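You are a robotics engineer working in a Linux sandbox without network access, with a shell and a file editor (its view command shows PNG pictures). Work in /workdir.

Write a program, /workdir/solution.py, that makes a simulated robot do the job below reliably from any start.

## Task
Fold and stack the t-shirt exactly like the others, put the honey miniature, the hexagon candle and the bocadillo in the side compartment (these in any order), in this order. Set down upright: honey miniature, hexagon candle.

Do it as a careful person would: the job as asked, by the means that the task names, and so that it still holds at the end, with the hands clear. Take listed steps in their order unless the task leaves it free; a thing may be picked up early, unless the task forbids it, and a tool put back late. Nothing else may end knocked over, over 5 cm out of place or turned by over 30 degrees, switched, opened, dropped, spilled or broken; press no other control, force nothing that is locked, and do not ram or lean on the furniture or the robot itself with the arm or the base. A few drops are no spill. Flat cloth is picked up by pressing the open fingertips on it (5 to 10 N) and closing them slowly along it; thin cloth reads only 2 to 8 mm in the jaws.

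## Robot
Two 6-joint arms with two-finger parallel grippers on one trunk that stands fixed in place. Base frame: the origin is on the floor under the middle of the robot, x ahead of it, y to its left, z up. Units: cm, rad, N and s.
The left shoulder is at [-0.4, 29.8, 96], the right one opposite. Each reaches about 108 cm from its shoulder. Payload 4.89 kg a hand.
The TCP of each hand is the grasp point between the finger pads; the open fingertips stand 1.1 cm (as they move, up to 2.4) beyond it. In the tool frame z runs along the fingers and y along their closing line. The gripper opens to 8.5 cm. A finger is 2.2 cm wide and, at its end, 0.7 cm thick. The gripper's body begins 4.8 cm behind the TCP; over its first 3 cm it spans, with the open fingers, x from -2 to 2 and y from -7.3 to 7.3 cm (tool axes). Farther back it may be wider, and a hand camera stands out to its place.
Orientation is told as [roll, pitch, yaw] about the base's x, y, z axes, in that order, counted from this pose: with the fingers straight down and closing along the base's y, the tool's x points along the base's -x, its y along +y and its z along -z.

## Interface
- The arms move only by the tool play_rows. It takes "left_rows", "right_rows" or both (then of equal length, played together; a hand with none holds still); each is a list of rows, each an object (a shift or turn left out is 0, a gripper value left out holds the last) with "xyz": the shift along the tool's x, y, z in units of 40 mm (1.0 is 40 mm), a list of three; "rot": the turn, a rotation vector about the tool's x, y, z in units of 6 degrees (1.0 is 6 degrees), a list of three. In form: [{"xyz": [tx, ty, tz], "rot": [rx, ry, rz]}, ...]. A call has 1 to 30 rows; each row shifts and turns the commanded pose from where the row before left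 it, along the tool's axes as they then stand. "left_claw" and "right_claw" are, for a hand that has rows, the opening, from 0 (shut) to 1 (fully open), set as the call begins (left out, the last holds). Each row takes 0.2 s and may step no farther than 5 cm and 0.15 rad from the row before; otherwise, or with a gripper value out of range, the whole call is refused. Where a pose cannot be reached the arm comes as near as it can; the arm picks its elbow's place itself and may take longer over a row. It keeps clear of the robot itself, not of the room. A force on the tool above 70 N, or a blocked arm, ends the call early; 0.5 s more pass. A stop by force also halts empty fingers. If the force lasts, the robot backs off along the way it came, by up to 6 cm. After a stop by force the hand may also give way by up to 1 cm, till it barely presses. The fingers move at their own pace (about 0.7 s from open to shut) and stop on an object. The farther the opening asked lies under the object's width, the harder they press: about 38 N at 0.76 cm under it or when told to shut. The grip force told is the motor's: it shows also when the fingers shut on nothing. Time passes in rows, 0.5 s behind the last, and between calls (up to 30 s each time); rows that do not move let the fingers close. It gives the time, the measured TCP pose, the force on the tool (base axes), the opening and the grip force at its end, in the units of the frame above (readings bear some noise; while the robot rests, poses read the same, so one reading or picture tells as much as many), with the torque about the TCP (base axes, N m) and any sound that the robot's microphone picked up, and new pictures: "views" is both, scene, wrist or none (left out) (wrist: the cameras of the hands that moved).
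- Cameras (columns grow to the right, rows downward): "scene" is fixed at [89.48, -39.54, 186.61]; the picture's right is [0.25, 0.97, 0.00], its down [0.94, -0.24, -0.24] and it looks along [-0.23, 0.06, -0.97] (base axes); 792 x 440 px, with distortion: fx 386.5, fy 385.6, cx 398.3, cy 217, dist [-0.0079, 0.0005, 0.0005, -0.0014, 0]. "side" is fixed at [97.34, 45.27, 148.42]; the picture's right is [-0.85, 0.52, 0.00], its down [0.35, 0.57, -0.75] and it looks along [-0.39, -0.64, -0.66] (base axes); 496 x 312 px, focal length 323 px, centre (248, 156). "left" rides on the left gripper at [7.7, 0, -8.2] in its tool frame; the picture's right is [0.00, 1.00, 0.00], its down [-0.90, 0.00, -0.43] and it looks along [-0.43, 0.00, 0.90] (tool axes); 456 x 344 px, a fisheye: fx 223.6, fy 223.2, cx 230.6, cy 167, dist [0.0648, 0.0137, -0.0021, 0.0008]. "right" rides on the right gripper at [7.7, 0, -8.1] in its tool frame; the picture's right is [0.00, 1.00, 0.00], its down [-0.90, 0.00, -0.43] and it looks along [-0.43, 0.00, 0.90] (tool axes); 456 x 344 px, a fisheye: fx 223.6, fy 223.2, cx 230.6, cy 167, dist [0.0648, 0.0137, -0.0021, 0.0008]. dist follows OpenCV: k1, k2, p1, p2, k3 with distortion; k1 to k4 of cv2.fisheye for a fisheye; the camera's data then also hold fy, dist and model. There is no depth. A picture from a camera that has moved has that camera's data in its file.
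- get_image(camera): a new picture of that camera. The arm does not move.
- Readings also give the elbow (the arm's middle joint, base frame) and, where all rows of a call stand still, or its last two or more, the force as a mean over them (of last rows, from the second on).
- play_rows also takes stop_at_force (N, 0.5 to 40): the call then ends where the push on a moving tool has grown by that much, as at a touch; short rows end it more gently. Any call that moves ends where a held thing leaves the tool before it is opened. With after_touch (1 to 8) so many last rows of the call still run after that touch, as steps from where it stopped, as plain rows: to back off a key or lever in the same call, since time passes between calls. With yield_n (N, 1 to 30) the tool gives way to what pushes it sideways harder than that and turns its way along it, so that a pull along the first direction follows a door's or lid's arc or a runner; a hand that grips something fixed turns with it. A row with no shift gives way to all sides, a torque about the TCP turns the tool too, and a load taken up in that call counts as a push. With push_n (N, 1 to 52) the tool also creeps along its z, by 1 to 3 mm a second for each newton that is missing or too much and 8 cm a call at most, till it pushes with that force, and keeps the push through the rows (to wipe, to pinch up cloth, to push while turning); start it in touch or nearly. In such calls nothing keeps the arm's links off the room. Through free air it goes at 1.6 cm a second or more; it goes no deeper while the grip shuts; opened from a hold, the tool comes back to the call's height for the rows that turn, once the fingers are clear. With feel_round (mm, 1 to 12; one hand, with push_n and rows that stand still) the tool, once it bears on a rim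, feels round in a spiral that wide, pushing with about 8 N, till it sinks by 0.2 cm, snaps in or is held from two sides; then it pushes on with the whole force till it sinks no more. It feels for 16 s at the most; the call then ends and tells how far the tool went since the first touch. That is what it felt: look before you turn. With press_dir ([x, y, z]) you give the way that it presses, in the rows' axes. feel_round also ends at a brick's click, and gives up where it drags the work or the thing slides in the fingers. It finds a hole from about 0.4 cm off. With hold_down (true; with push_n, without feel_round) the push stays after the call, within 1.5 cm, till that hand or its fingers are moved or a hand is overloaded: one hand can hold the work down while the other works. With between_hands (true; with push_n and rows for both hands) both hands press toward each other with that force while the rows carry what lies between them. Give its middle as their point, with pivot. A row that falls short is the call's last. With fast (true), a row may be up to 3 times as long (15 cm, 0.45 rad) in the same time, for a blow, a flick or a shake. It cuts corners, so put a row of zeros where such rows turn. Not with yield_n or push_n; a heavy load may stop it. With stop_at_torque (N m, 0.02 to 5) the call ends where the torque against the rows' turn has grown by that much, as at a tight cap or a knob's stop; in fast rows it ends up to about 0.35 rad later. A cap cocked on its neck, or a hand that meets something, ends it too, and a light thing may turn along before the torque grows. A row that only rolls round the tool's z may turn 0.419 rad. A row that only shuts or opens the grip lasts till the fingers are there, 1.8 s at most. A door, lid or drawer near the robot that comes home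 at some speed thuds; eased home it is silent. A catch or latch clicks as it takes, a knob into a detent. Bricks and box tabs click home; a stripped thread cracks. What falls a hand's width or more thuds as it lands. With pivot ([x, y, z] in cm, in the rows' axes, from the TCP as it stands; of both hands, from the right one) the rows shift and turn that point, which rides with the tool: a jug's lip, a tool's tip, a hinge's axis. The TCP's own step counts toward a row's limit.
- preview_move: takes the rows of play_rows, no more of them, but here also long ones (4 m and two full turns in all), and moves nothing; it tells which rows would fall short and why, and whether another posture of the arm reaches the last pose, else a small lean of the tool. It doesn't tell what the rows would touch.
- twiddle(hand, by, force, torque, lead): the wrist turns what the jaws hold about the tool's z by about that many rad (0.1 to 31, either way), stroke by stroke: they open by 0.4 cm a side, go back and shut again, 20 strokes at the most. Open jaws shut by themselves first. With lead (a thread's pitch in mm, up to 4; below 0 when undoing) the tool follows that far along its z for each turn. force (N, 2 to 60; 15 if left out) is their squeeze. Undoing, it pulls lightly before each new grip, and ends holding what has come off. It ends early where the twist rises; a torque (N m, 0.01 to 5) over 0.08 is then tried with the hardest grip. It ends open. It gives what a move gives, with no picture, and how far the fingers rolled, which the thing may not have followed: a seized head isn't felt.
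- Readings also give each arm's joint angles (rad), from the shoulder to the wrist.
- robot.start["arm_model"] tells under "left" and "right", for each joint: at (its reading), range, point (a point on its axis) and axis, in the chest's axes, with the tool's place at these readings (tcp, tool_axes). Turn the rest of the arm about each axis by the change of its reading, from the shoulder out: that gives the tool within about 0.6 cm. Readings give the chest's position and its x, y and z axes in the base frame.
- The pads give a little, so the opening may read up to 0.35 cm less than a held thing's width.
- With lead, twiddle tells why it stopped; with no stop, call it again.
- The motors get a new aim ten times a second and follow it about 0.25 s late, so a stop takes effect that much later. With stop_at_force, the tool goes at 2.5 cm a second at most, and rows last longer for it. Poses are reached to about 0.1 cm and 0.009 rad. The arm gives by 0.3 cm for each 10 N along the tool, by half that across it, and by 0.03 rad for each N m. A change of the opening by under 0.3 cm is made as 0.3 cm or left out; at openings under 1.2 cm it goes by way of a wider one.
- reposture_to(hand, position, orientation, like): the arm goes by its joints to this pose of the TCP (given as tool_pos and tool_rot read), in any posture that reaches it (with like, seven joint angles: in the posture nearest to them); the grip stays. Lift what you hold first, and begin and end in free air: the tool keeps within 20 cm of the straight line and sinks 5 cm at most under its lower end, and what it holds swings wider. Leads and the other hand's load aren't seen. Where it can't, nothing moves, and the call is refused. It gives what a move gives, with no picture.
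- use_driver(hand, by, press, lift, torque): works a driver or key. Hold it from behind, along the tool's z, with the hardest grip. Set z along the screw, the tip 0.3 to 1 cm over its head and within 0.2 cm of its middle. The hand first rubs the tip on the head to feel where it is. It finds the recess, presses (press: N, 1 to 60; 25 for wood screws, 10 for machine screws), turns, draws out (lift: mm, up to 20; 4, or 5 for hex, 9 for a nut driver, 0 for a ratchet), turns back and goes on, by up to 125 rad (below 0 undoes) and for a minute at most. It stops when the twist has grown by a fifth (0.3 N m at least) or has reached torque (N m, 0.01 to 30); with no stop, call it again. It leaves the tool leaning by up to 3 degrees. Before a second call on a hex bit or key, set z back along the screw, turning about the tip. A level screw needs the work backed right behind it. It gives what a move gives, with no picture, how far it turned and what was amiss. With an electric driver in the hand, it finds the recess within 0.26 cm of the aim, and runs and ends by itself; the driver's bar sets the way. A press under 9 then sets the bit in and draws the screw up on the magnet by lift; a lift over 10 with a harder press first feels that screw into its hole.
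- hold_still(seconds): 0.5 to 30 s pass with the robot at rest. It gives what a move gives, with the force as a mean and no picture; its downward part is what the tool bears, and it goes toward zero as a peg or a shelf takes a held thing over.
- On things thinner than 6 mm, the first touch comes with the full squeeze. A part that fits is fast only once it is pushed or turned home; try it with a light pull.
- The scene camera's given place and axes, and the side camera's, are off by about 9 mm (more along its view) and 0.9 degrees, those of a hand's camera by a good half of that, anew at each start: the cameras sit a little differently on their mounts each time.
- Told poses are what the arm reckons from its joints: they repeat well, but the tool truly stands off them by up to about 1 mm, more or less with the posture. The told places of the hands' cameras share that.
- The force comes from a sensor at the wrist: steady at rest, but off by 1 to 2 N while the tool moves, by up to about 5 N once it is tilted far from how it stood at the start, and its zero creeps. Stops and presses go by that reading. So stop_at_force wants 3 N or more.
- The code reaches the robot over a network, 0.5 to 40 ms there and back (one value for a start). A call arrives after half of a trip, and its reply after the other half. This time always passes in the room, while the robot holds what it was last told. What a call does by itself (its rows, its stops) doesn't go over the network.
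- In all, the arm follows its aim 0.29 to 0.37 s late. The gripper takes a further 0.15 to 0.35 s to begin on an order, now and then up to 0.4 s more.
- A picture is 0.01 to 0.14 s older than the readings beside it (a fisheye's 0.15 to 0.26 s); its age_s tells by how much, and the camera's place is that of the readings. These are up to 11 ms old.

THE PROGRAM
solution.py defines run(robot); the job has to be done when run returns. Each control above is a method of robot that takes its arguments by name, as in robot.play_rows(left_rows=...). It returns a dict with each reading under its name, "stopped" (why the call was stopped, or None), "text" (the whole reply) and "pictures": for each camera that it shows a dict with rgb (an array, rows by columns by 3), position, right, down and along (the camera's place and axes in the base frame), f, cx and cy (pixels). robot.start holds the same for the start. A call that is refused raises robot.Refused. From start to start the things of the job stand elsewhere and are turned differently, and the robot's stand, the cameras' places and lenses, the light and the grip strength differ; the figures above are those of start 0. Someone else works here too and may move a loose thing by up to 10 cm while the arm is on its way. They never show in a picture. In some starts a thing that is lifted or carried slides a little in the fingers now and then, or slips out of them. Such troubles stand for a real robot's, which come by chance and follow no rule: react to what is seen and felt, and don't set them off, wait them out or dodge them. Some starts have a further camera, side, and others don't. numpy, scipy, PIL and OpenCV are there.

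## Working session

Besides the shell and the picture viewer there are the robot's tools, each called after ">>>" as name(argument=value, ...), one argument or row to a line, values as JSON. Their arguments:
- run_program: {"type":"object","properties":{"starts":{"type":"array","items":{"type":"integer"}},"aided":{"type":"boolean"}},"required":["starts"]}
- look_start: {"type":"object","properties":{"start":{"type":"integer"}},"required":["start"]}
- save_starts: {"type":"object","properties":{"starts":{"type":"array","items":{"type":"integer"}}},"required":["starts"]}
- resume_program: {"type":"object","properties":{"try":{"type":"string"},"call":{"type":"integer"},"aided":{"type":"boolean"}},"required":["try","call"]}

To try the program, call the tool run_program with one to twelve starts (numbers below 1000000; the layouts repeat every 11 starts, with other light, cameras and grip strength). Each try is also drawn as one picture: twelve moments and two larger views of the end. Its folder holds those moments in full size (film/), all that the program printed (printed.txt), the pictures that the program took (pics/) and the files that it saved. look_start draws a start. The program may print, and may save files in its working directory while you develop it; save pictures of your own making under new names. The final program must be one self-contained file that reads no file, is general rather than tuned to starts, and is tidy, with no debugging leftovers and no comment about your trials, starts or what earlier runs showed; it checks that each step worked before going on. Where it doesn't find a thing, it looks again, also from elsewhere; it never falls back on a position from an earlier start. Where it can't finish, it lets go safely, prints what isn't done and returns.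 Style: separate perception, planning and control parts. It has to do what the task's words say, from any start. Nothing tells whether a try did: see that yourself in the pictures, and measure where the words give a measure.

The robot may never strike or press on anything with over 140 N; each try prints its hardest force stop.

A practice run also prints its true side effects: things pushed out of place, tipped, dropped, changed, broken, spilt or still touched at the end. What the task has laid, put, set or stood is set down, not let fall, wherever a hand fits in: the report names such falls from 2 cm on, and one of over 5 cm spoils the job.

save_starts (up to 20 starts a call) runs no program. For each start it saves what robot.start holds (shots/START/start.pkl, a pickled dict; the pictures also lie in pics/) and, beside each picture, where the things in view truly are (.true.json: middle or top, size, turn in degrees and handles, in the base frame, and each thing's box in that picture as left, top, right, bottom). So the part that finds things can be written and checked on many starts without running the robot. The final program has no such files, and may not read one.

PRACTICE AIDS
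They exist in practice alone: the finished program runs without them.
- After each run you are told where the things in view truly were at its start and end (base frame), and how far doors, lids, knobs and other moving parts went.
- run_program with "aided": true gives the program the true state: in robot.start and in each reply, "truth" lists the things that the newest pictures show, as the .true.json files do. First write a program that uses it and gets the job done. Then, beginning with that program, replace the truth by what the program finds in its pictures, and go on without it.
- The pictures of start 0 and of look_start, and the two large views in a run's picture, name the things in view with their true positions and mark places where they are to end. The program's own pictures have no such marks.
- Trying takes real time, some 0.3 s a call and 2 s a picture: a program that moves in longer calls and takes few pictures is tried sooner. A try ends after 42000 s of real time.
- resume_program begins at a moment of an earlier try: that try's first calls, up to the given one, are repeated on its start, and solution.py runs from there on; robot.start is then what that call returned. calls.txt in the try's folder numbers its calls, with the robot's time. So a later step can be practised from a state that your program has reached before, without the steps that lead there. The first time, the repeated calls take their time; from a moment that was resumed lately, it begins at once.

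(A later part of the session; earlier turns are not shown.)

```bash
        return Frame((x, y), turn + np.pi / 2).moved(*-self.COLLAR), float(cost.min())


def pile_margin(hampers):
    """Reach to spare for folding on the pile, for each placement of the hamper."""
    left, right = np.moveaxis(placed(np.array([(-17.2, -8.6), (5.3, 4.0)]), hampers), 1, 0)
    return np.c_[104 - radius("left", left), 88 - radius("right", right)]


def as_placement(frame):
    return np.r_[frame.origin, frame.angle - np.pi / 2]


def hamper_route(start, goal, gifts):
    """Frames through which to slide the hamper so that it keeps clear of the gifts."""
    a, b = as_placement(start), as_placement(goal)
    b[2] = a[2] + wrap(b[2] - a[2])
    box, shares = rectangle(*np.array(HAMPER_SIZE) / 2), np.linspace(0, 1, 12)[:, None]

    def path(via):
        return np.vstack([a + (via - a) * shares, via + (b - via) * shares[1:]])

    def cost(via):
        length = distance(a, via) + distance(via, b) + 10 * (abs(via[2] - a[2]) + abs(b[2] - via[2]))
        return length / 20 + (crowding(outside(box, seen_from(path(via), gifts)) - 6).max() if len(gifts) else 0)

    detours = np.stack(np.meshgrid(np.arange(-15, 16, 3), np.arange(-15, 16, 3), (-0.3, 0, 0.3)), -1).reshape(-1, 3)
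    return [Frame(p[:2], p[2] + np.pi / 2) for p in path(min((a + b) / 2 + detours, key=cost))]


def working_place(hamper, table, gifts, sites):
    """Where the hamper has to stand for both hands to fold on its pile; None if it may stay."""
    if pile_margin(as_placement(hamper)[None]).min() > -2:
        return None
    trials = placements(np.arange(45, 100, 2.0), np.arange(-30, 40, 2.0), np.arange(195, 236, 5))
    cost = crowding(pile_margin(trials), -outside(table, trials[:, None, :2]) - 11)
    cost += np.linalg.norm(trials[:, :2] - hamper.origin, axis=1) / 200
    if len(gifts):
        cost += crowding(outside(rectangle(*np.array(HAMPER_SIZE) / 2), seen_from(trials, gifts)) - 5.5)
    options = [(cost[i], Frame(trials[i, :2], trials[i, 2] + np.pi / 2)) for i in np.argsort(cost)[:150]]
    return min(options, key=lambda option: option[0] + sites.beside(option[1])[1])[1]


def protruding_grip(footprint):
    """The point of a heap's outline that stands out most."""
    tip = footprint.outline[np.linalg.norm(footprint.outline - footprint.middle, axis=1).argmax()]
    inward = unit(footprint.middle - tip)
    return Grip(tip + 1.2 * inward, inward, False)


def sleeve_grip(footprint):
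    """A dropped shirt's sleeves end at opposite ends of the heap; the one across from its point lays it face up."""
    outward = heading(azimuth(protruding_grip(footprint).inward) - 0.4)
    tip = footprint.outline[(footprint.outline @ outward).argmax()]
    return Grip(Frame(tip, azimuth(outward))((0.5, -1.1)), -outward, True)


def catch_pose(hand, cloth, bite):
    """Level fingers round the lowest corner of the hanging shirt, from the side where least other cloth gets between."""
    tip = lowest_point(cloth)
    low = cloth[cloth[:, 2] < tip[2] + bite + 1.6]
    natural = 1.1 * radial(hand, tip)

    def cost(turn):
        across, ahead = Frame(tip, natural + turn).local(low).T
        foreign = (np.hypot(across, ahead) > 2.5) & (np.abs(across) < 5) & (ahead < 3.2)
        return 0.05 * foreign.sum() + abs(turn + SIDE[hand] * 0.4)

    yaw = natural + min(np.arange(-0.6, 0.51, 0.1) * SIDE[hand], key=cost)
    return pose(tip[:2] + 2.2 * heading(yaw), tip[2] + bite, yaw, np.pi / 2)


def shoulder_pinches(shirt, hamper, width):
    """For each hand, how far from the middle it pinches the shoulder line and its pose there; None if one can't."""
    pinches = {}
    for hand in HANDS:
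        for x in SHOULDER_X + np.array([0, -0.5, 0.5, -1, 1, -1.5, 1.5, -2, -2.5, -3]):
            place = shirt((SIDE[hand] * x, top_edge(x) - 1.7 + width / 2))
            if outside(hamper_outline(hamper), place - shirt.y * width / 2) > 2.8 and radius(hand, place) < 103:
                p = pinch_pose(hand, place, TABLE_Z - 0.05, azimuth(-SIDE[hand] * shirt.x), width, 0.1)
                if p is not None:
                    pinches[hand] = x, p + np.r_[0, 0, 0.05 * width, 0, -0.1 * shirt.y]
                    break
    return pinches if len(pinches) == 2 else None


def gift_yaw(hand, gift, neighbours, wished):
    """The yaw at which to take a gift: square to its sides, the fingers clear of its neighbours."""
    def cost(yaw):
        fingers = Frame(gift.place, yaw)([(-4, 0), (4, 0)])
        gaps = [np.linalg.norm(fingers - neighbour, axis=1) - 4 for neighbour in neighbours]
        return crowding(*gaps) + 0.1 * abs(yaw - wished)

    yaws = gift.angle + np.arange(0, np.pi - 0.01, gift.kind.symmetry or np.pi / 12)
    return min((natural_yaw(hand, gift.place, yaw, np.pi) for yaw in yaws), key=cost)


def low_route(start, goal, neighbours, pile):
    """A point through which to carry a gift just above the hamper's rim, past the pile and other gifts; and the cost."""
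    vias = (start + goal) / 2 + np.stack(np.meshgrid(np.arange(-30, 31, 1.5), np.arange(-30, 31, 1.5)), -1).reshape(-1, 1, 2)
    shares = np.linspace(0.1, 1, 10)[:, None]
    paths = np.hstack([start + (vias - start) * shares, goal + (vias - goal) * shares])
    gaps = [outside(pile(rectangle(*PILE_HALF)), paths) - 6] + [np.linalg.norm(paths - n, axis=-1) - 6 for n in neighbours]
    cost = (np.linalg.norm(vias - start, axis=-1) + np.linalg.norm(vias - goal, axis=-1))[:, 0]
    cost += 8 * crowding(np.min(gaps, -1).T)
    return vias[cost.argmin(), 0], float(cost.min())


E
cat > src/70_control.py <<'E'
# ======================================================================================
# Control
# ======================================================================================

class Arms:
    """Moves of the two hands, and what they feel. A way is a dict of poses by hand."""

    def __init__(self, robot):
        self.robot = robot
        self.reading = robot.start
        self.aim = {hand: np.zeros(6) for hand in HANDS}
        self._take_stock(HANDS)

    def _take_stock(self, hands):
        for hand in hands:
            self.aim[hand] = pose_of(np.array(self.reading[hand + "_tool_pos"]), self.reading[hand + "_tool_rot"],
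                                     self.aim[hand][3])

    def width(self, hand):
        return self.reading[hand + "_width"]

    def force(self, hand):
        return np.array(self.reading[hand + "_force"])

    def holds_cloth(self, hand):
        return 0.04 < self.width(hand) < THICKEST_CLOTH

    def span(self):
        return float(np.linalg.norm(self.aim["left"][:3] - self.aim["right"][:3]))

    def _play(self, rows, jaws, **options):
        """One call of rows; False if it ended early."""
        for hand in rows:
            options[hand + "_rows"] = rows[hand]
            if jaws is not None:
                options[hand + "_claw"] = float(np.clip(jaws / OPEN, 0, 1))
        self.reading = self.robot.play_rows(**options)
        complete = not (self.reading["stopped"] or "short by" in self.reading["text"] or "would meet" in self.reading["text"])
        if not complete:
            self._take_stock(rows)
        return complete

    def attempt(self, *ways, pace=PLAIN, jaws=None, rest=0, **options):
        """Go through the ways, then keep still for `rest` rows; False if the move ended early."""
        paths = {hand: np.pad(path, ((0, rest), (0, 0)), "edge") for hand, path in trajectory(self.aim, ways, pace).items()}
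        if pace.step > 5 or pace.turn > 0.15:
            options["fast"] = True
        for first in range(0, len(next(iter(paths.values()))), 30):
            rows = {hand: rows_along(self.aim[hand], path[first:first + 30]) for hand, path in paths.items()}
            self.aim.update({hand: path[first:first + 30][-1] for hand, path in paths.items()})
            if not self._play(rows, jaws, **options):
                return False
        return True

    def go(self, *ways, **options):
        """Go through the ways; it is a setback if the hands end far from the last of them."""
        if not self.attempt(*ways, **options):
            if any(np.linalg.norm(self.aim[hand][:3] - p[:3]) > 3 for hand, p in ways[-1].items()):
                raise Setback(self.reading["stopped"] or "an arm fell short of its aim")

    def move(self, hand, *poses, **options):
        self.go(*({hand: p} for p in poses), **options)

    def travel(self, way, rest=0):
        """Bring empty hands to a way, first up and clear of what stands on the table."""
        risen = {hand: self.aim[hand] + UP * max(0, min(p[2], TABLE_Z + 17) - self.aim[hand][2]) for hand, p in way.items()}
        self.attempt(risen, way, pace=BRISK, jaws=OPEN, rest=rest)

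    def set_jaws(self, hands, width):
        self._play({hand: [{}] for hand in hands}, width)

    def let_go(self, hands, width, back, up):
        """Open just enough, draw the fingers out along themselves, and rise."""
        self.set_jaws(hands, width)
        drawn = {hand: self.aim[hand] - np.r_[tool_axes(self.aim[hand])[:, 2] * back, 0, 0, 0] for hand in hands}
        self.attempt(drawn, {hand: p + UP * up for hand, p in drawn.items()}, pace=Pace(6, 0.14, 1))

    def touch_down(self, hand, depth, force=3):
        """Sink until something bears the hand; False if nothing does."""
        return not self.attempt({hand: self.aim[hand] - UP * depth}, pace=FEELING, stop_at_force=force)

    def _press(self, way, force):
        free = {hand: self.force(hand)[2] for hand in way}
        self.go(way)
        for _ in range(5):
            lacking = {hand: force - (self.force(hand)[2] - free[hand]) for hand in way}
            if max(lacking.values()) < 1:
                break
            self.go({hand: self.aim[hand] - UP * np.clip((lacking[hand] + 2) * 0.05, 0, 0.3) for hand in way})

    def pinch(self, way, width, force, farther, wanted=None):
        """Press open fingertips on cloth and shut them. A hand that gets less than wanted tries again farther in."""
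        hands, wanted = list(way), wanted or dict.fromkeys(way, FIRM_CLOTH)
        self.go({hand: p + UP * 12 for hand, p in way.items()}, {hand: p + UP * 2 for hand, p in way.items()},
                pace=BRISK, jaws=width)
        for tries_left in (2, 1, 0):
            self._press(way, force)
            self.set_jaws(way, 0)
            way = {hand: p + shift(farther[hand]) for hand, p in way.items() if self.width(hand) < wanted[hand]}
            if not way or not tries_left:
                break
            self.set_jaws(way, 1.5)
            self.go({hand: self.aim[hand] + UP * 2.5 for hand in way})
            self.go({hand: p + UP * 2 for hand, p in way.items()}, jaws=width, rest=3)
        if not all(self.holds_cloth(hand) for hand in hands):
            self.let_go(hands, 2.5, 0, 10)
            raise Setback("a pinch did not get the cloth alone")

    def carry(self, *ways, **options):
        """Go through the ways with cloth in every hand that moves."""
        self.go(*ways, **options)
        if not all(self.holds_cloth(hand) for hand in ways[-1]):
            raise Setback("the cloth slipped out")

    def stretch(self, most, step, tension):
        """Draw the hands apart until the cloth between them is taut."""
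        apart = np.r_[unit(self.aim["left"][:3] - self.aim["right"][:3]), 0, 0, 0]
        slack = self.force("right") - self.force("left")
        for _ in range(round(most / step)):
            self.carry({hand: self.aim[hand] + apart * SIDE[hand] * step / 2 for hand in HANDS})
            if (self.force("right") - self.force("left") - slack) @ apart[:3] / 2 > tension:
                break

    def grasp(self, hand, width):
        """Close on a rigid thing of about this width, firmly but not hard; False if there is none."""
        for squeeze in (0.45, 0.8, 1.15):
            self.set_jaws([hand], width - squeeze)
            if self.reading[hand + "_grip_force"] > 12:
                return True
        return False


E
cat > src/80_scene.py <<'E'
# ======================================================================================
# The job
# ======================================================================================

class Scene:
    """What the robot knows of the table, and the looks by which it learns it."""

    OVERLOOKS = ((44, 42, 0.2), (55, 20, -0.3), (35, 70, -0.4))
    # height, turn, back, side and lean of the views that calibrate a hand's camera
    CALIBRATION = ((95, -0.6, 30, 0, 0.7), (98, -2.7, 8, 0, 0), (112, -1.5, 14, 10, 0), (92, 0, 6, 10, 0),
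                   (100, 1.5, 10, -8, 0), (112, 2.7, 14, 0, 0), (95, 0.6, 30, 0, 0.7), (112, 0, 16, 0, 0))

    def __init__(self, robot, arms):
        self.robot, self.arms = robot, arms
        self.errors = {}
        self.table = self.hamper = self.pile_z = self.pile_in_hamper = None
        self.gifts = []

    @property
    def pile(self):
        return self.hamper.moved(*self.pile_in_hamper)

    @property
    def gift_places(self):
        return [spot.place for spot in self.gifts]

    def camera(self, name):
        return Camera(self.robot.get_image(camera=name)["pictures"][name], self.errors.get(name))

    def look(self, hand, xy, z, turn=0.0, back=0.0, side=0.0, lean=0.0):
        """A picture of a place from above. The other hand, if it is empty and near, makes room."""
        way, other = {hand: camera_pose(hand, xy, z, turn, back, side, lean)}, OTHER[hand]
        if distance(self.arms.aim[other], xy) < 44 and not self.arms.holds_cloth(other):
            aside = xy[:2] + 45 * unit(ARM_BASE[other][:2] + (30, SIDE[other] * 20) - xy[:2])
            way[other] = pose(aside, 106, radial(other, xy), 0.3)
        self.arms.travel(way, rest=3)
        return self.camera(hand)

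    def park(self, *hands):
        self.arms.travel({hand: pose((35, SIDE[hand] * 62), 112, 0) for hand in hands})

    def overlooks(self):
        """Pictures of the whole table from one vantage after another."""
        cameras = []
        for x, y, inward in self.OVERLOOKS:
            self.arms.travel({hand: pose((x, SIDE[hand] * y), 128, -SIDE[hand] * inward) for hand in HANDS}, rest=3)
            cameras += [self.camera(name) for name in self.robot.start["pictures"]]
            yield cameras

    def survey(self):
        """Find the pile, the hamper, the table and the gifts, and calibrate the hands' cameras on the way."""
        for cameras in self.overlooks():
            rough = spot_pile(cameras)
            close = rough is not None and self._measure_pile(rough)
            self.table = find_table(cameras + close, rough) if close else None
            if self.table is not None:
                self.gifts = spot_gifts(close, self.table, self.pile)
                self.find_gifts(self.nearest_hand(self.gift_places or [rough]), len(GIFT_KINDS))
                return
        raise Setback("no pile of folded shirts in sight")

    def _measure_pile(self, rough):
        """Look at the pile's logo from all round with either hand; gives the pictures, or none if it is no pile."""
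        logo, spread, cameras = np.r_[rough, TABLE_Z + 4.65], (5, 5, 0.25), []
        for hand in sorted(HANDS, key=lambda hand: radius(hand, rough)):
            self.park(OTHER[hand])
            pictures = [self.look(hand, logo, *view).picture for view in self.CALIBRATION]
            fit = calibrate(pictures, logo, spread)
            if fit is not None:
                (self.errors[hand], logo), spread = fit, 0.1
                cameras = [Camera(picture, fit[0]) for picture in pictures] + cameras
        if not cameras:
            return []
        pile, misfit = fit_pile(cameras[-1], logo)
        self.hamper, _ = fit_hamper(cameras[-1], [pile.moved(4.7), pile.moved(-4.7, 0, np.pi)])
        self.pile_in_hamper = (*self.hamper.local(pile.origin), wrap(pile.angle - self.hamper.angle))
        self.pile_z = logo[2] + 0.05
        return cameras if misfit < 1 else []

    @staticmethod
    def nearest_hand(places):
        return min(HANDS, key=lambda hand: radius(hand, places).max())

    def follow_hamper(self, camera):
        """Take the hamper's place from a picture if that plainly shows it elsewhere than believed."""
        _, believed = fit_hamper(camera, [self.hamper], 0.5, 0.02)
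        if believed < 0.05:
            hamper, contrast = fit_hamper(camera, [self.hamper], 11, 0.4)
            if contrast > max(0.05, 1.4 * believed):
                self.hamper = hamper

    def find_gifts(self, hand, count, packed=()):
        """Look for so many loose gifts: where they were last seen, then all round the hamper."""
        areas = [np.mean(self.gift_places, 0)] if self.gifts else []
        areas += list(self.hamper([(0, 26), (24, 14), (-24, 14), (26, -14), (-26, -14), (0, -26)]))
        cameras = []
        for area in areas:
            if outside(self.table, area) < 5 and radius(hand, area) < 105:
                cameras += [self.look(hand, area, 106, 0, back, side) for back, side in ((11, 0), (3, -8), (3, 8))]
                self.gifts = [spot for spot in spot_gifts(cameras, self.table, self.pile)
                              if all(distance(spot.place, place) > 3 for place in packed)]
                if len(self.gifts) >= count:
                    break

    def find_shirt(self):
        """The footprint of the loose shirt, seen from the near side and from above its far end."""
        for cameras in self.overlooks():
            rough = spot_loose_cloth(cameras, self.table, self.pile)
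            if rough is not None:
                views = [self.look("right", rough, 108, back=16)]
                beyond = rough + 8 * heading(radial("right", rough))
                views += [self.look("right", beyond, 95, -2.75, 8, 0, -0.45)]
                footprint = cloth_footprint(views, rough, self.pile)
                if footprint is not None:
                    return footprint
        raise Setback("no loose shirt in sight")


class HamperMover:
    """Slides the hamper by its end wall to where both hands can work in it, and back home."""

    HAND = "left"
    WALL = (HAMPER_SIZE[0] / 2 - 0.4, 4.15)

    def __init__(self, arms, scene):
        self.arms, self.scene = arms, scene
        self.home = scene.hamper

    def is_at(self, goal, tolerance):
        hamper = self.scene.hamper
        return distance(hamper.origin, goal.origin) < tolerance and abs(wrap(hamper.angle - goal.angle)) < tolerance / 20

    def bring(self, goal, tolerance):
        for _ in range(4):
            if self.is_at(goal, tolerance):
                return
            self._slide(hamper_route(self.scene.hamper, goal, self.scene.gift_places))
            camera = self.scene.look(self.HAND, goal.origin, 112, back=16)
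            self.scene.hamper, _ = fit_hamper(camera, [goal], 11, 0.5)
        if not self.is_at(goal, tolerance):
            raise Setback("the hamper would not slide")

    def _slide(self, route):
        hand, arms = self.HAND, self.arms
        yaw = natural_yaw(hand, route[0](self.WALL), route[0].angle, np.pi)
        lean = 0.45 if max(radius(hand, frame(self.WALL)) for frame in route) > 88 else 0.0
        poses = [pose(frame(self.WALL), RIM_Z - 2, yaw + frame.angle - route[0].angle, lean) for frame in route]
        arms.travel({hand: poses[0] + UP * 12})
        arms.move(hand, poses[0] + UP * 4, jaws=3.6, rest=2)
        arms.move(hand, poses[0])
        arms.set_jaws([hand], 0)
        if arms.width(hand) > 0.3:
            arms.attempt(*({hand: p} for p in poses[1:]), pace=SLIDING)
        arms.let_go([hand], 2.6, 0, 12)


E
cat > src/85_shirt.py <<'E'
class ShirtFolder:
    """From a heap to a folded shirt on the pile. After a setback it begins again from what it then holds or sees."""

    ROUNDS = 4
    MIDDLE_X = -6.7         # pile frame: where the middle of the doubled shirt is laid,
    HEM_Y = 7.3             # and its hem
    SIDE_LINE = 10.2        # from the shirt's middle to the line along which it is lifted again
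    LINE_Y = {"right": 4.0, "left": -8.6}

    def __init__(self, arms, scene, mover):
        self.arms, self.scene, self.mover = arms, scene, mover
        self.sites = LaySites(scene.table, scene.gift_places)
        self.working_place = working_place(scene.hamper, scene.table, scene.gift_places, self.sites)
        self.next_grip = None       # where to take the shirt up again, if that is known
        self.true_ends = set()      # the hands that hold their own end of the diagonal
        self.untouched = True
        self.on_pile = False

    def fold(self):
        """True once the shirt lies neatly on the pile."""
        for _ in range(self.ROUNDS):
            try:
                holder = self.take_up()
                if self.working_place is not None:
                    self.mover.bring(self.working_place, 2.5)
                self.take_diagonal(holder)
                self.lay_double(*self.take_shoulders(self.lay_out()))
                self.fold_sides()
                if self.is_neat():
                    return True
            except Setback as setback:
                print("Setback with the shirt:", setback)
        return False

    def take_up(self):
        """Let the shirt hang from one hand, and tell which."""
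        arms = self.arms
        holder = next((hand for hand in ("right", "left") if arms.holds_cloth(hand)), None)
        if holder is None:
            holder = "right"
            self._pinch_loose_shirt()
        self.next_grip, self.on_pile = None, False
        self.true_ends &= {holder}
        if arms.width(OTHER[holder]) < 2:
            arms.let_go([OTHER[holder]], 4, 8, 4)
        top, waiting = hang_pose(holder), self._side_view(OTHER[holder], hang_pose(holder), 0, 40)
        if distance(arms.aim[OTHER[holder]], waiting) > 1:
            arms.travel({OTHER[holder]: waiting + UP * 6})
        arms.carry({holder: arms.aim[holder] + UP * np.clip(135 - arms.aim[holder][2], 0, 20)},
                   {holder: top - UP * 15}, {holder: top}, pace=SWAYLESS)
        return holder

    def _pinch_loose_shirt(self):
        arms, scene = self.arms, self.scene
        grips = [self.next_grip] if self.next_grip is not None else []
        if not grips:
            footprint = scene.find_shirt()
            grips = [sleeve_grip(footprint)] * self.untouched + [protruding_grip(footprint)]
            grips += [Grip(footprint.middle, grips[-1].inward, False)]
        self.next_grip, self.untouched = None, False
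        for grip in grips:
            p = pinch_pose("right", grip.place, TABLE_Z - 0.1, natural_yaw("right", grip.place, azimuth(grip.inward), np.pi), 4)
            if p is not None:
                break
        else:
            raise Setback("the shirt lies out of reach")
        if outside(hamper_outline(scene.hamper), grip.place) < 3:
            arms.travel({"right": p + UP * 18})
            arms.move("right", p + UP * 9, jaws=4)
            arms.touch_down("right", 9, 4)
            p = arms.aim["right"]
        arms.pinch({"right": p}, 4, 3, {"right": 0.7 * grip.inward})
        self.true_ends = {"right"} if grip.on_sleeve else set()

    @staticmethod
    def _side_view(hand, top, turn, away):
        yaw = 1.1 * radial(hand, top) + SIDE[hand] * turn
        return pose(top[:2] + (2, 0) - away * heading(yaw), 106, yaw, 1.05)

    def take_diagonal(self, holder):
        """The lowest point of a shirt that hangs from a sleeve is the far hem corner, and the other way round."""
        self._catch_lowest(OTHER[holder])
        if holder not in self.true_ends:
            holder = OTHER[holder]
            self._change_heights(holder)
            self._catch_lowest(OTHER[holder])
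        self.true_ends = set(HANDS)

    def _catch_lowest(self, hand):
        arms, top = self.arms, self.arms.aim[OTHER[hand]]
        for bite in (1.4, 1.9, 2.5):
            cameras = []
            for turn in (0.55, 0.15, -0.25, -0.65):
                arms.move(hand, self._side_view(hand, top, turn, 20), pace=BRISK, jaws=OPEN, rest=2)
                cameras.append(self.scene.camera(hand))
            cloth = hanging_cloth(cameras, top)
            if cloth is None:
                continue
            p = catch_pose(hand, cloth, bite)
            back = -shift(heading(p[3]))
            arms.move(hand, p + 9 * back - 4.5 * UP, p - 4 * UP, p, pace=Pace(5, 0.3, 2))
            arms.set_jaws([hand], 0)
            if arms.width(hand) >= FIRM_CLOTH:
                return
            arms.set_jaws([hand], OPEN)
            arms.move(hand, p - 4 * UP, p + 14 * back - 4 * UP)
        raise Setback("the lowest corner was not caught")

    def _swing(self, middle, across, slopes, leans):
        """Ways that turn the slack line between the hands about its middle, which travels to a new place."""
        start = (self.arms.aim["left"][:3] + self.arms.aim["right"][:3]) / 2
        ways = []
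        for share, slope, lean in zip(np.linspace(0, 1, len(slopes) + 1)[1:], slopes, leans):
            half = 22.5 * np.r_[across * np.cos(slope), np.sin(slope)]
            ways.append({hand: self._hold(hand, start + (middle - start) * share + SIDE[hand] * half, lean) for hand in HANDS})
        return ways

    @staticmethod
    def _hold(hand, point, lean):
        return pose(point, point[2], radial(hand, point) - SIDE[hand] * 0.5, lean)

    def _change_heights(self, rising):
        """The low hand rises and the high one sinks and lets go."""
        top, across = hang_pose(rising), np.array([0.0, 1.0])
        middle = top[:3] - 22.5 * np.r_[SIDE[rising] * across * np.cos(0.9), np.sin(0.9)]
        ways = self._swing(middle, across, SIDE[rising] * np.array([-0.9, -0.3, 0.3, 0.9]), [1.2] * 4)
        ways[-1][rising] = top
        self.arms.carry(*ways, pace=SWAYLESS)
        self.arms.let_go([OTHER[rising]], OPEN, 10, 0)
        self.arms.move(OTHER[rising], self._side_view(OTHER[rising], top, 0.55, 28), pace=BRISK, rest=8)

    def lay_out(self):
        """Stretch the diagonal and drag the shirt flat, collar first; gives its frame as it then lies."""
        arms, scene = self.arms, self.scene
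        site, _ = self.sites.beside(scene.hamper)
        ends = {hand: site(DIAGONAL[hand]) for hand in HANDS}
        track = Frame((ends["left"] + ends["right"]) / 2, site.angle - HANG_SKEW)
        high = np.sign(arms.aim["left"][2] - arms.aim["right"][2])
        arms.carry(*self._swing(np.r_[track((0, LAY_RUN)), 111], track.x, (0.87 * high, 0.35 * high, 0.087), (1.04, 0.97, 0.9)),
                   pace=SWAYLESS)
        arms.stretch(9, 1.5, 1.3)
        half = arms.span() / 2 - 0.4

        def way(run, height, lean):
            poses = {}
            for hand in HANDS:
                lowest = 6.5 if outside(hamper_outline(scene.hamper), ends[hand]) < 7 else 3
                place = track((SIDE[hand] * half, run + track.local(ends[hand])[1] * (height < 8)))
                poses[hand] = self._hold(hand, np.r_[place, TABLE_Z + max(height + SIDE[hand] * 2.15, lowest)], lean)
            return poses

        arms.go(way(LAY_RUN, 27, 0.75), way(LAY_RUN - 7, 19, 0.7), way(4, 8.1, 0.6), way(0, 3, 0.55), pace=LOWERING)
        arms.let_go(HANDS, 4, 5, 6)
        self.true_ends = set()
        for back, side in ((16, 0), (6, -8)):
            camera = scene.look("right", site((0, 36)), 112, 0, back, side)
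            scene.follow_hamper(camera)
            shirt, misfit, face_up = fit_collar(camera, site, scene.pile)
            if misfit < GOOD_COLLAR and face_up:
                self.next_grip = Grip(shirt((-SHOULDER_X - 3, top_edge(SHOULDER_X + 3) - 1.5)), -shirt.y, False)
                return shirt
        if misfit < GOOD_COLLAR:
            self.next_grip = Grip(shirt((SHOULDER_X, top_edge(SHOULDER_X) - 1.5)), -shirt.y, False)
            raise Setback("it lies face down")
        self.next_grip = Grip(ends["right"] + track.x, track.x, False)
        raise Setback("its shoulders do not lie flat")

    def take_shoulders(self, shirt):
        """Pinch both shoulders and lift; gives where each hand holds the shirt, and its yaw against the shirt's."""
        arms, width = self.arms, 3.0
        pinches = shoulder_pinches(shirt, self.scene.hamper, width)
        if pinches is None:
            raise Setback("its shoulders are out of reach")
        arms.pinch({hand: p for hand, (_, p) in pinches.items()}, width, 4, dict.fromkeys(HANDS, -0.4 * shirt.y))
        self.next_grip = None
        arms.carry(*({hand: arms.aim[hand] + shift(-10 * shirt.y, z) for hand in HANDS} for z in (24, 42)), pace=SWAYLESS)
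        return ({hand: np.array([SIDE[hand] * x, top_edge(x) - 0.9]) for hand, (x, _) in pinches.items()},
                {hand: wrap(p[3] - azimuth(-SIDE[hand] * shirt.x)) for hand, (_, p) in pinches.items()})

    def lay_double(self, holds, twists):
        """Lay the lower half on the pile, hem first, and bring the shoulders back over it, so the chest is on top."""
        arms, pile, top = self.arms, self.scene.pile, self.scene.pile_z
        middle, length = (holds["left"] + holds["right"]) / 2
        half = holds["left"][0] - middle

        def way(y, z, lean=0.0):
            poses = {}
            for hand in HANDS:
                longer, inward = holds[hand][1] - length, -SIDE[hand] * pile.x
                place = pile((self.MIDDLE_X + middle + SIDE[hand] * half, y + longer * (z < 6)))
                poses[hand] = np.r_[place, top + z + longer * (z >= 6),
                                    natural_yaw(hand, place, azimuth(inward) + 0.7 * twists[hand]),
                                    inward * (0.25 + max(0, z - 15) / 100) - pile.y * lean]
            return poses

        arms.carry(way(self.HEM_Y - 2.5, length + 8), way(self.HEM_Y + 5, length + 4.5), pace=SWAYLESS)
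        arms.stretch(3, 1.0, 0.9)
        half = arms.span() / 2 - 0.2
        crease = (self.HEM_Y - 30.3) / 2
        upright, end = length - (self.HEM_Y - crease) - 0.8, 11.3 - (NECK_Y - length)
        arms.carry(way(self.HEM_Y + 5, length + 0.5), way(self.HEM_Y - 17, length - 9.2), way(crease - 1.2, upright), pace=LOWERING)
        arms.go(way(crease + 0.5 * upright, 0.68 * upright, 0.45), way(end - 2, 4, 0.9), way(end, 1.9, 0.9), pace=LAYING)
        arms.let_go(HANDS, 2.5, 3.4, 10)
        self.next_grip = Grip(pile((self.MIDDLE_X - 1, 8.5)), -pile.y, False)

    def fold_sides(self):
        """Lift the doubled shirt along one side line, then lay it from the far sleeve on, so both sides fold under."""
        arms, scene, width = self.arms, self.scene, 5.5
        for back, side in ((16, 0), (6, 8)):
            camera = scene.look("right", scene.pile((self.MIDDLE_X, 0)), 112, 0, back, side)
            scene.follow_hamper(camera)
            logo = logo_point(camera, scene.pile((self.MIDDLE_X, 0)), scene.pile_z + 1.0)
            if logo is not None:
                break
        else:
            raise Setback("the chest print does not show on the doubled shirt")
        pile, top = scene.pile, scene.pile_z
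        middle = pile.local(logo) - LOGO_AT
        pinches = {hand: pinch_pose(hand, pile(middle + (self.SIDE_LINE, self.LINE_Y[hand])), top + 0.2,
                                    pile.angle + np.pi * (hand == "right"), width, 0.4, 0.3) for hand in HANDS}
        if any(p is None for p in pinches.values()):
            raise Setback("the side line is out of reach")
        arms.pinch(pinches, width, 7, {hand: 0.7 * SIDE[hand] * pile.y for hand in HANDS}, {"right": 0.46, "left": 0.28})
        self.next_grip = None
        ys = {hand: pile.local(arms.aim[hand])[1] - middle[1] - 0.3 for hand in HANDS}

        def way(x, z, lean=0.0):
            return {hand: np.r_[pile((x, ys[hand])), top + z, p[3], p[4:] * (1 - lean / 2) - pile.x * lean]
                    for hand, p in pinches.items()}

        hanging, across = 35.65 - width / 2, 21.25 - width / 2
        arms.carry(way(middle[0] + self.SIDE_LINE - 3, 12), way(6, hanging + 1.5), way(9, hanging + 1.5), pace=Pace(4.5, 0.14, 4))
        slack = arms.span()
        arms.stretch(2.4, 0.8, 1.0)
        ys = {hand: y - SIDE[hand] * (arms.span() - slack - 0.3) / 2 for hand, y in ys.items()}
        end = self.SIDE_LINE - 0.97 * width / 2
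        arms.carry(way(9, hanging - 1), way(-PILE_HALF[0] - 3, across, 0.2), pace=LOWERING)
        arms.go(way(0.48 * across - PILE_HALF[0], 0.7 * across, 0.6), way(end - 2, 4.6, 1.0), way(end, 2.2, 1.0), pace=LAYING)
        arms.let_go(HANDS, 2.2, 4.5, 10)
        self.next_grip, self.on_pile = Grip(pile((-5, 9.5)), -pile.y, False), True
        self._pat()

    def _pat(self):
        """Press the creases down at the four corners."""
        pile = self.scene.pile
        for x in (7.3, -7.0):
            pats = {hand: pinch_pose(hand, pile((x, y)), self.scene.pile_z + 1.1, pile.angle + np.pi * (hand == "right"), 0, 0.4, 0.3)
                    for hand, y in (("right", 6.0), ("left", -8.5))}
            pats = {hand: p for hand, p in pats.items() if p is not None}
            if pats:
                above = {hand: p + UP * 7 for hand, p in pats.items()}
                self.arms.go(above, pace=BRISK, jaws=3)
                self.arms.attempt(pats, pace=LOWERING)
                self.arms.go(above)

    def is_neat(self):
        scene = self.scene
        overhang, offset = judge_fold(scene.look("right", scene.pile.origin, 112, back=14), scene.pile, scene.pile_z)
        return overhang < 2.3 and offset < 2.3

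    def put_down(self):
        """Lower whatever cloth the hands still hold onto the free part of the table."""
        arms = self.arms
        holders = [hand for hand in HANDS if arms.holds_cloth(hand)]
        if holders:
            holder, site = holders[-1], self.sites.beside(self.scene.hamper)[0]
            if len(holders) > 1:
                arms.let_go(holders[:1], 4, 8, 4)
                self.scene.park(holders[0])
            place = site((-4 * SIDE[OTHER[holder]], 30))
            arms.attempt({holder: arms.aim[holder] + UP * max(0, 130 - arms.aim[holder][2])},
                         *({holder: pose(place, z, radial(holder, place), 0.6)} for z in (130, TABLE_Z + 6)), pace=SWAYLESS)
            arms.let_go([holder], 4, 0, 15)


E
cat > src/90_gifts.py <<'E'
class GiftPacker:
    """Carries the gifts into the side compartment, upright and no higher than its rim demands."""

    TRIES = 9
    SLOT_PITCH = 8.3

    def __init__(self, arms, scene):
        self.arms, self.scene = arms, scene
        self.packed = []

    def missing(self):
        names = [gift.kind.name for gift in self.packed]
        return [kind.name for kind in GIFT_KINDS if kind.name not in names] if len(names) < len(GIFT_KINDS) else []

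    def slots(self):
        return self.scene.hamper([(COMPARTMENT_X, y) for y in (-self.SLOT_PITCH, 0, self.SLOT_PITCH)])

    def pack(self):
        scene = self.scene
        hand = scene.nearest_hand(scene.gift_places + list(self.slots()))
        scene.park(OTHER[hand])
        unsure = True
        for _ in range(self.TRIES):
            taken = [gift.place for gift in self.packed]
            if unsure or not scene.gifts:
                scene.follow_hamper(scene.look(hand, scene.hamper.origin, 112, back=14))
                scene.find_gifts(hand, len(GIFT_KINDS) - len(taken), taken)
            if not scene.gifts:
                return
            try:
                self._pack_one(hand, taken)
                unsure = False
            except Setback as setback:
                print("Setback with a gift:", setback)
                self.arms.let_go([hand], min(self.arms.width(hand) + 1.5, OPEN), 0, 12)
                unsure = True
            if not self.missing():
                return

    def _pack_one(self, hand, taken):
        arms, scene = self.arms, self.scene
        free = [slot for slot in self.slots() if all(distance(slot, place) > 5.5 for place in taken)]
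        if not free:
            raise Setback("no room in the compartment")
        slot = max(free, key=lambda slot: distance(slot, np.mean(scene.gift_places, 0)))

        def neighbours(spot):
            return taken + [other.place for other in scene.gifts if other is not spot]

        spot = min(scene.gifts, key=lambda spot: low_route(spot.place, slot, neighbours(spot), scene.pile)[1])
        gift = self._inspect(hand, spot.sign, spot.place)
        if gift is None:
            raise Setback("it does not stand upright where it was seen")
        if not self._in_compartment(gift):
            self._carry(hand, gift, slot, neighbours(spot))
            gift = self._inspect(hand, spot.sign, slot)
            if gift is None or not self._in_compartment(gift):
                raise Setback("it does not stand in the compartment")
        scene.gifts = [other for other in scene.gifts if other is not spot]
        self.packed.append(gift)

    def _in_compartment(self, gift):
        x, y = self.scene.hamper.local(gift.place)
        return abs(x - COMPARTMENT_X) < 3 and abs(y) < HAMPER_SIZE[1] / 2 - 2.2

    def _inspect(self, hand, sign, place):
        for back, side in ((3, 0), (0, 4), (1, -4)):
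            gift = fit_gift(self.scene.look(hand, place, 93, 0, back, side), sign, place, BOARD_Z)
            if gift is not None:
                return gift
        return None

    def _carry(self, hand, gift, slot, neighbours):
        arms, scene, width = self.arms, self.scene, gift.kind.width
        over_foot = max(0.4, gift.kind.height - 3.4) - finger_retreat(width)
        final_yaw = natural_yaw(hand, slot, scene.hamper.angle, np.pi)
        yaw = gift_yaw(hand, gift, neighbours, final_yaw)
        grip = pose(gift.place, BOARD_Z + over_foot, yaw)
        arms.move(hand, grip + UP * 11, grip + UP * 6, pace=BRISK, jaws=width + 2.5)
        arms.move(hand, grip, pace=LOWERING)
        if not arms.grasp(hand, width):
            raise Setback("the jaws closed on nothing")
        via, _ = low_route(gift.place, slot, neighbours, scene.pile)
        z = RIM_Z + 1.1 + over_foot
        arms.move(hand, pose(gift.place, z, yaw), pose(via, z, final_yaw), pose(slot, z, final_yaw),
                  pose(slot, HAMPER_FLOOR_Z + 1.4 + over_foot, final_yaw), pace=CARRYING)
        if arms.reading[hand + "_grip_force"] < 5:
            raise Setback("it slipped out")
        arms.touch_down(hand, 2.4)
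        arms.let_go([hand], arms.width(hand) + 1.5, 0, 12)


def run(robot):
    arms = Arms(robot)
    scene = Scene(robot, arms)
    packer = GiftPacker(arms, scene)
    undone = ["fold the t-shirt neatly onto its pile"]
    try:
        scene.survey()
        mover = HamperMover(arms, scene)
        folder = ShirtFolder(arms, scene, mover)
        if folder.fold():
            undone = []
        folder.put_down()
        if folder.on_pile:
            packer.pack()
        undone.append("bring the hamper back to its place")
        mover.bring(mover.home, 3)
        undone.pop()
    except (Setback, robot.Refused) as trouble:
        print("Stopped:", trouble)
    scene.park(*HANDS)
    undone += [f"put the {name} in the side compartment" for name in packer.missing()]
    print("Not done: " + "; ".join(undone) if undone else "Done.")
E
python build.py; cat > t32.py <<'E'
from main import *; from data import *; import time
W=pickle.load(open('world13.pkl','rb')); LAY=pickle.load(open('layouts.pkl','rb')); ims=[]
for s in S13[:11]:
    w=W[s]; T=Frame(*w['pile']); H=T.moved(4.7); t0=time.time(); S=LaySites(w['table'],list(w['gifts'])); t1=time.time(); wp=working_place(H,w['table'],list(w['gifts']),S); F,c=S.beside(wp or H)
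    print(s%11,'pile',T.origin,round(np.degrees(T.angle)%360),'margin',pile_margin(as_placement(H)[None])[0],'site',F((0,41)),round(np.degrees(F.angle)),round(c,2),'t %.1f %.1f'%(t1-t0,time.time()-t1))
    d=LAY[s%11]; f=lambda p:(np.array(p)[...,:2]-d['o'])@d['A'].T; g=lambda p: np.round(np.stack([(f(p)[...,0]+12)*3.2,(90-f(p)[...,1])*3.2],-1)).astype(int)
    im=np.full((310,440,3),255,np.uint8); cv2.polylines(im,[g(w['table'])],True,(0,0,0),2); cv2.fillPoly(im,[g(hamper_outline(wp or H))],(60,100,160))
    if wp:
        t0=time.time(); R=hamper_route(H,wp,list(w['gifts'])); print('  working',wp.origin,np.degrees(wp.angle),pile_margin(as_placement(wp)[None]),time.time()-t0)
        for fr in R[::2]: cv2.polylines(im,[g(hamper_outline(fr))],True,(0,150,0),1)
    for p in w['gifts']: cv2.circle(im,tuple(g(p)),7,(0,0,0),-1)
    HH=wp or H; slot=HH((12.7,-8.3 if not wp else 8.3)); k=min(range(3),key=lambda i: low_route(w['gifts'][i],slot,list(np.delete(w['gifts'],i,0)),HH.moved(-4.7))[1]); via=low_route(w['gifts'][k],slot,list(np.delete(w['gifts'],k,0)),HH.moved(-4.7))[0]; cv2.polylines(im,[g(np.array([w['gifts'][k],via,slot]))],False,(255,0,0),2)
    P=np.array([[15,2],[16,25],[21,25],[24.5,32],[15,40],[5,44],[0,42.5],[-5,44],[-15,40],[-24.5,32]]); cv2.polylines(im,[g(F(P))],True,(0,0,255),2); ims.append(label(im,str(s%11)))
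save(ims,4)
E
python t32.py
```

```text
0 pile [72.07 -2.62] 233 margin [10.98 18.1 ] site [ 80. -39.] 228 0.21 t 0.8 0.0
1 pile [ 63.6  -13.96] 212 margin [ 9.32 28.14] site [ 78. -44.] 228 0.53 t 0.6 0.0
2 pile [96.38 52.46] 178 margin [  5.51 -47.93] site [ 79. -15.] 236 0.21 t 0.6 3.0
  working [77. 14.] 235.0 [[8.85 2.84]] 0.038167715072631836
3 pile [61.04 -7.13] 236 margin [18.42 30.06] site [ 82. -38.] 228 0.17 t 0.8 0.0
4 pile [ 58.38 -15.7 ] 233 margin [14.82 36.97] site [ 81. -41.] 228 0.43 t 0.5 0.0
5 pile [ 62.54 -12.47] 242 margin [14.97 32.78] site [ 71. -48.] 224 0.26 t 0.6 0.0
6 pile [64.89 -5.54] 216 margin [13.87 22.76] site [ 79. -40.] 224 0.1 t 0.7 0.0
7 pile [ 67.14 -18.75] 204 margin [ 2.97 26.3 ] site [44. -7.] 184 1.0 t 0.6 0.0
8 pile [ 66.68 -21.75] 215 margin [ 2.11 30.07] site [ 60. -53.] 220 0.09 t 0.5 0.0
9 pile [ 66.34 -12.76] 232 margin [10.27 28.56] site [ 85. -40.] 228 1.61 t 0.6 0.0
10 pile [ 77.16 -10.14] 220 margin [ 1.43 16.06] site [49. -9.] 212 0.23 t 0.5 0.0
```

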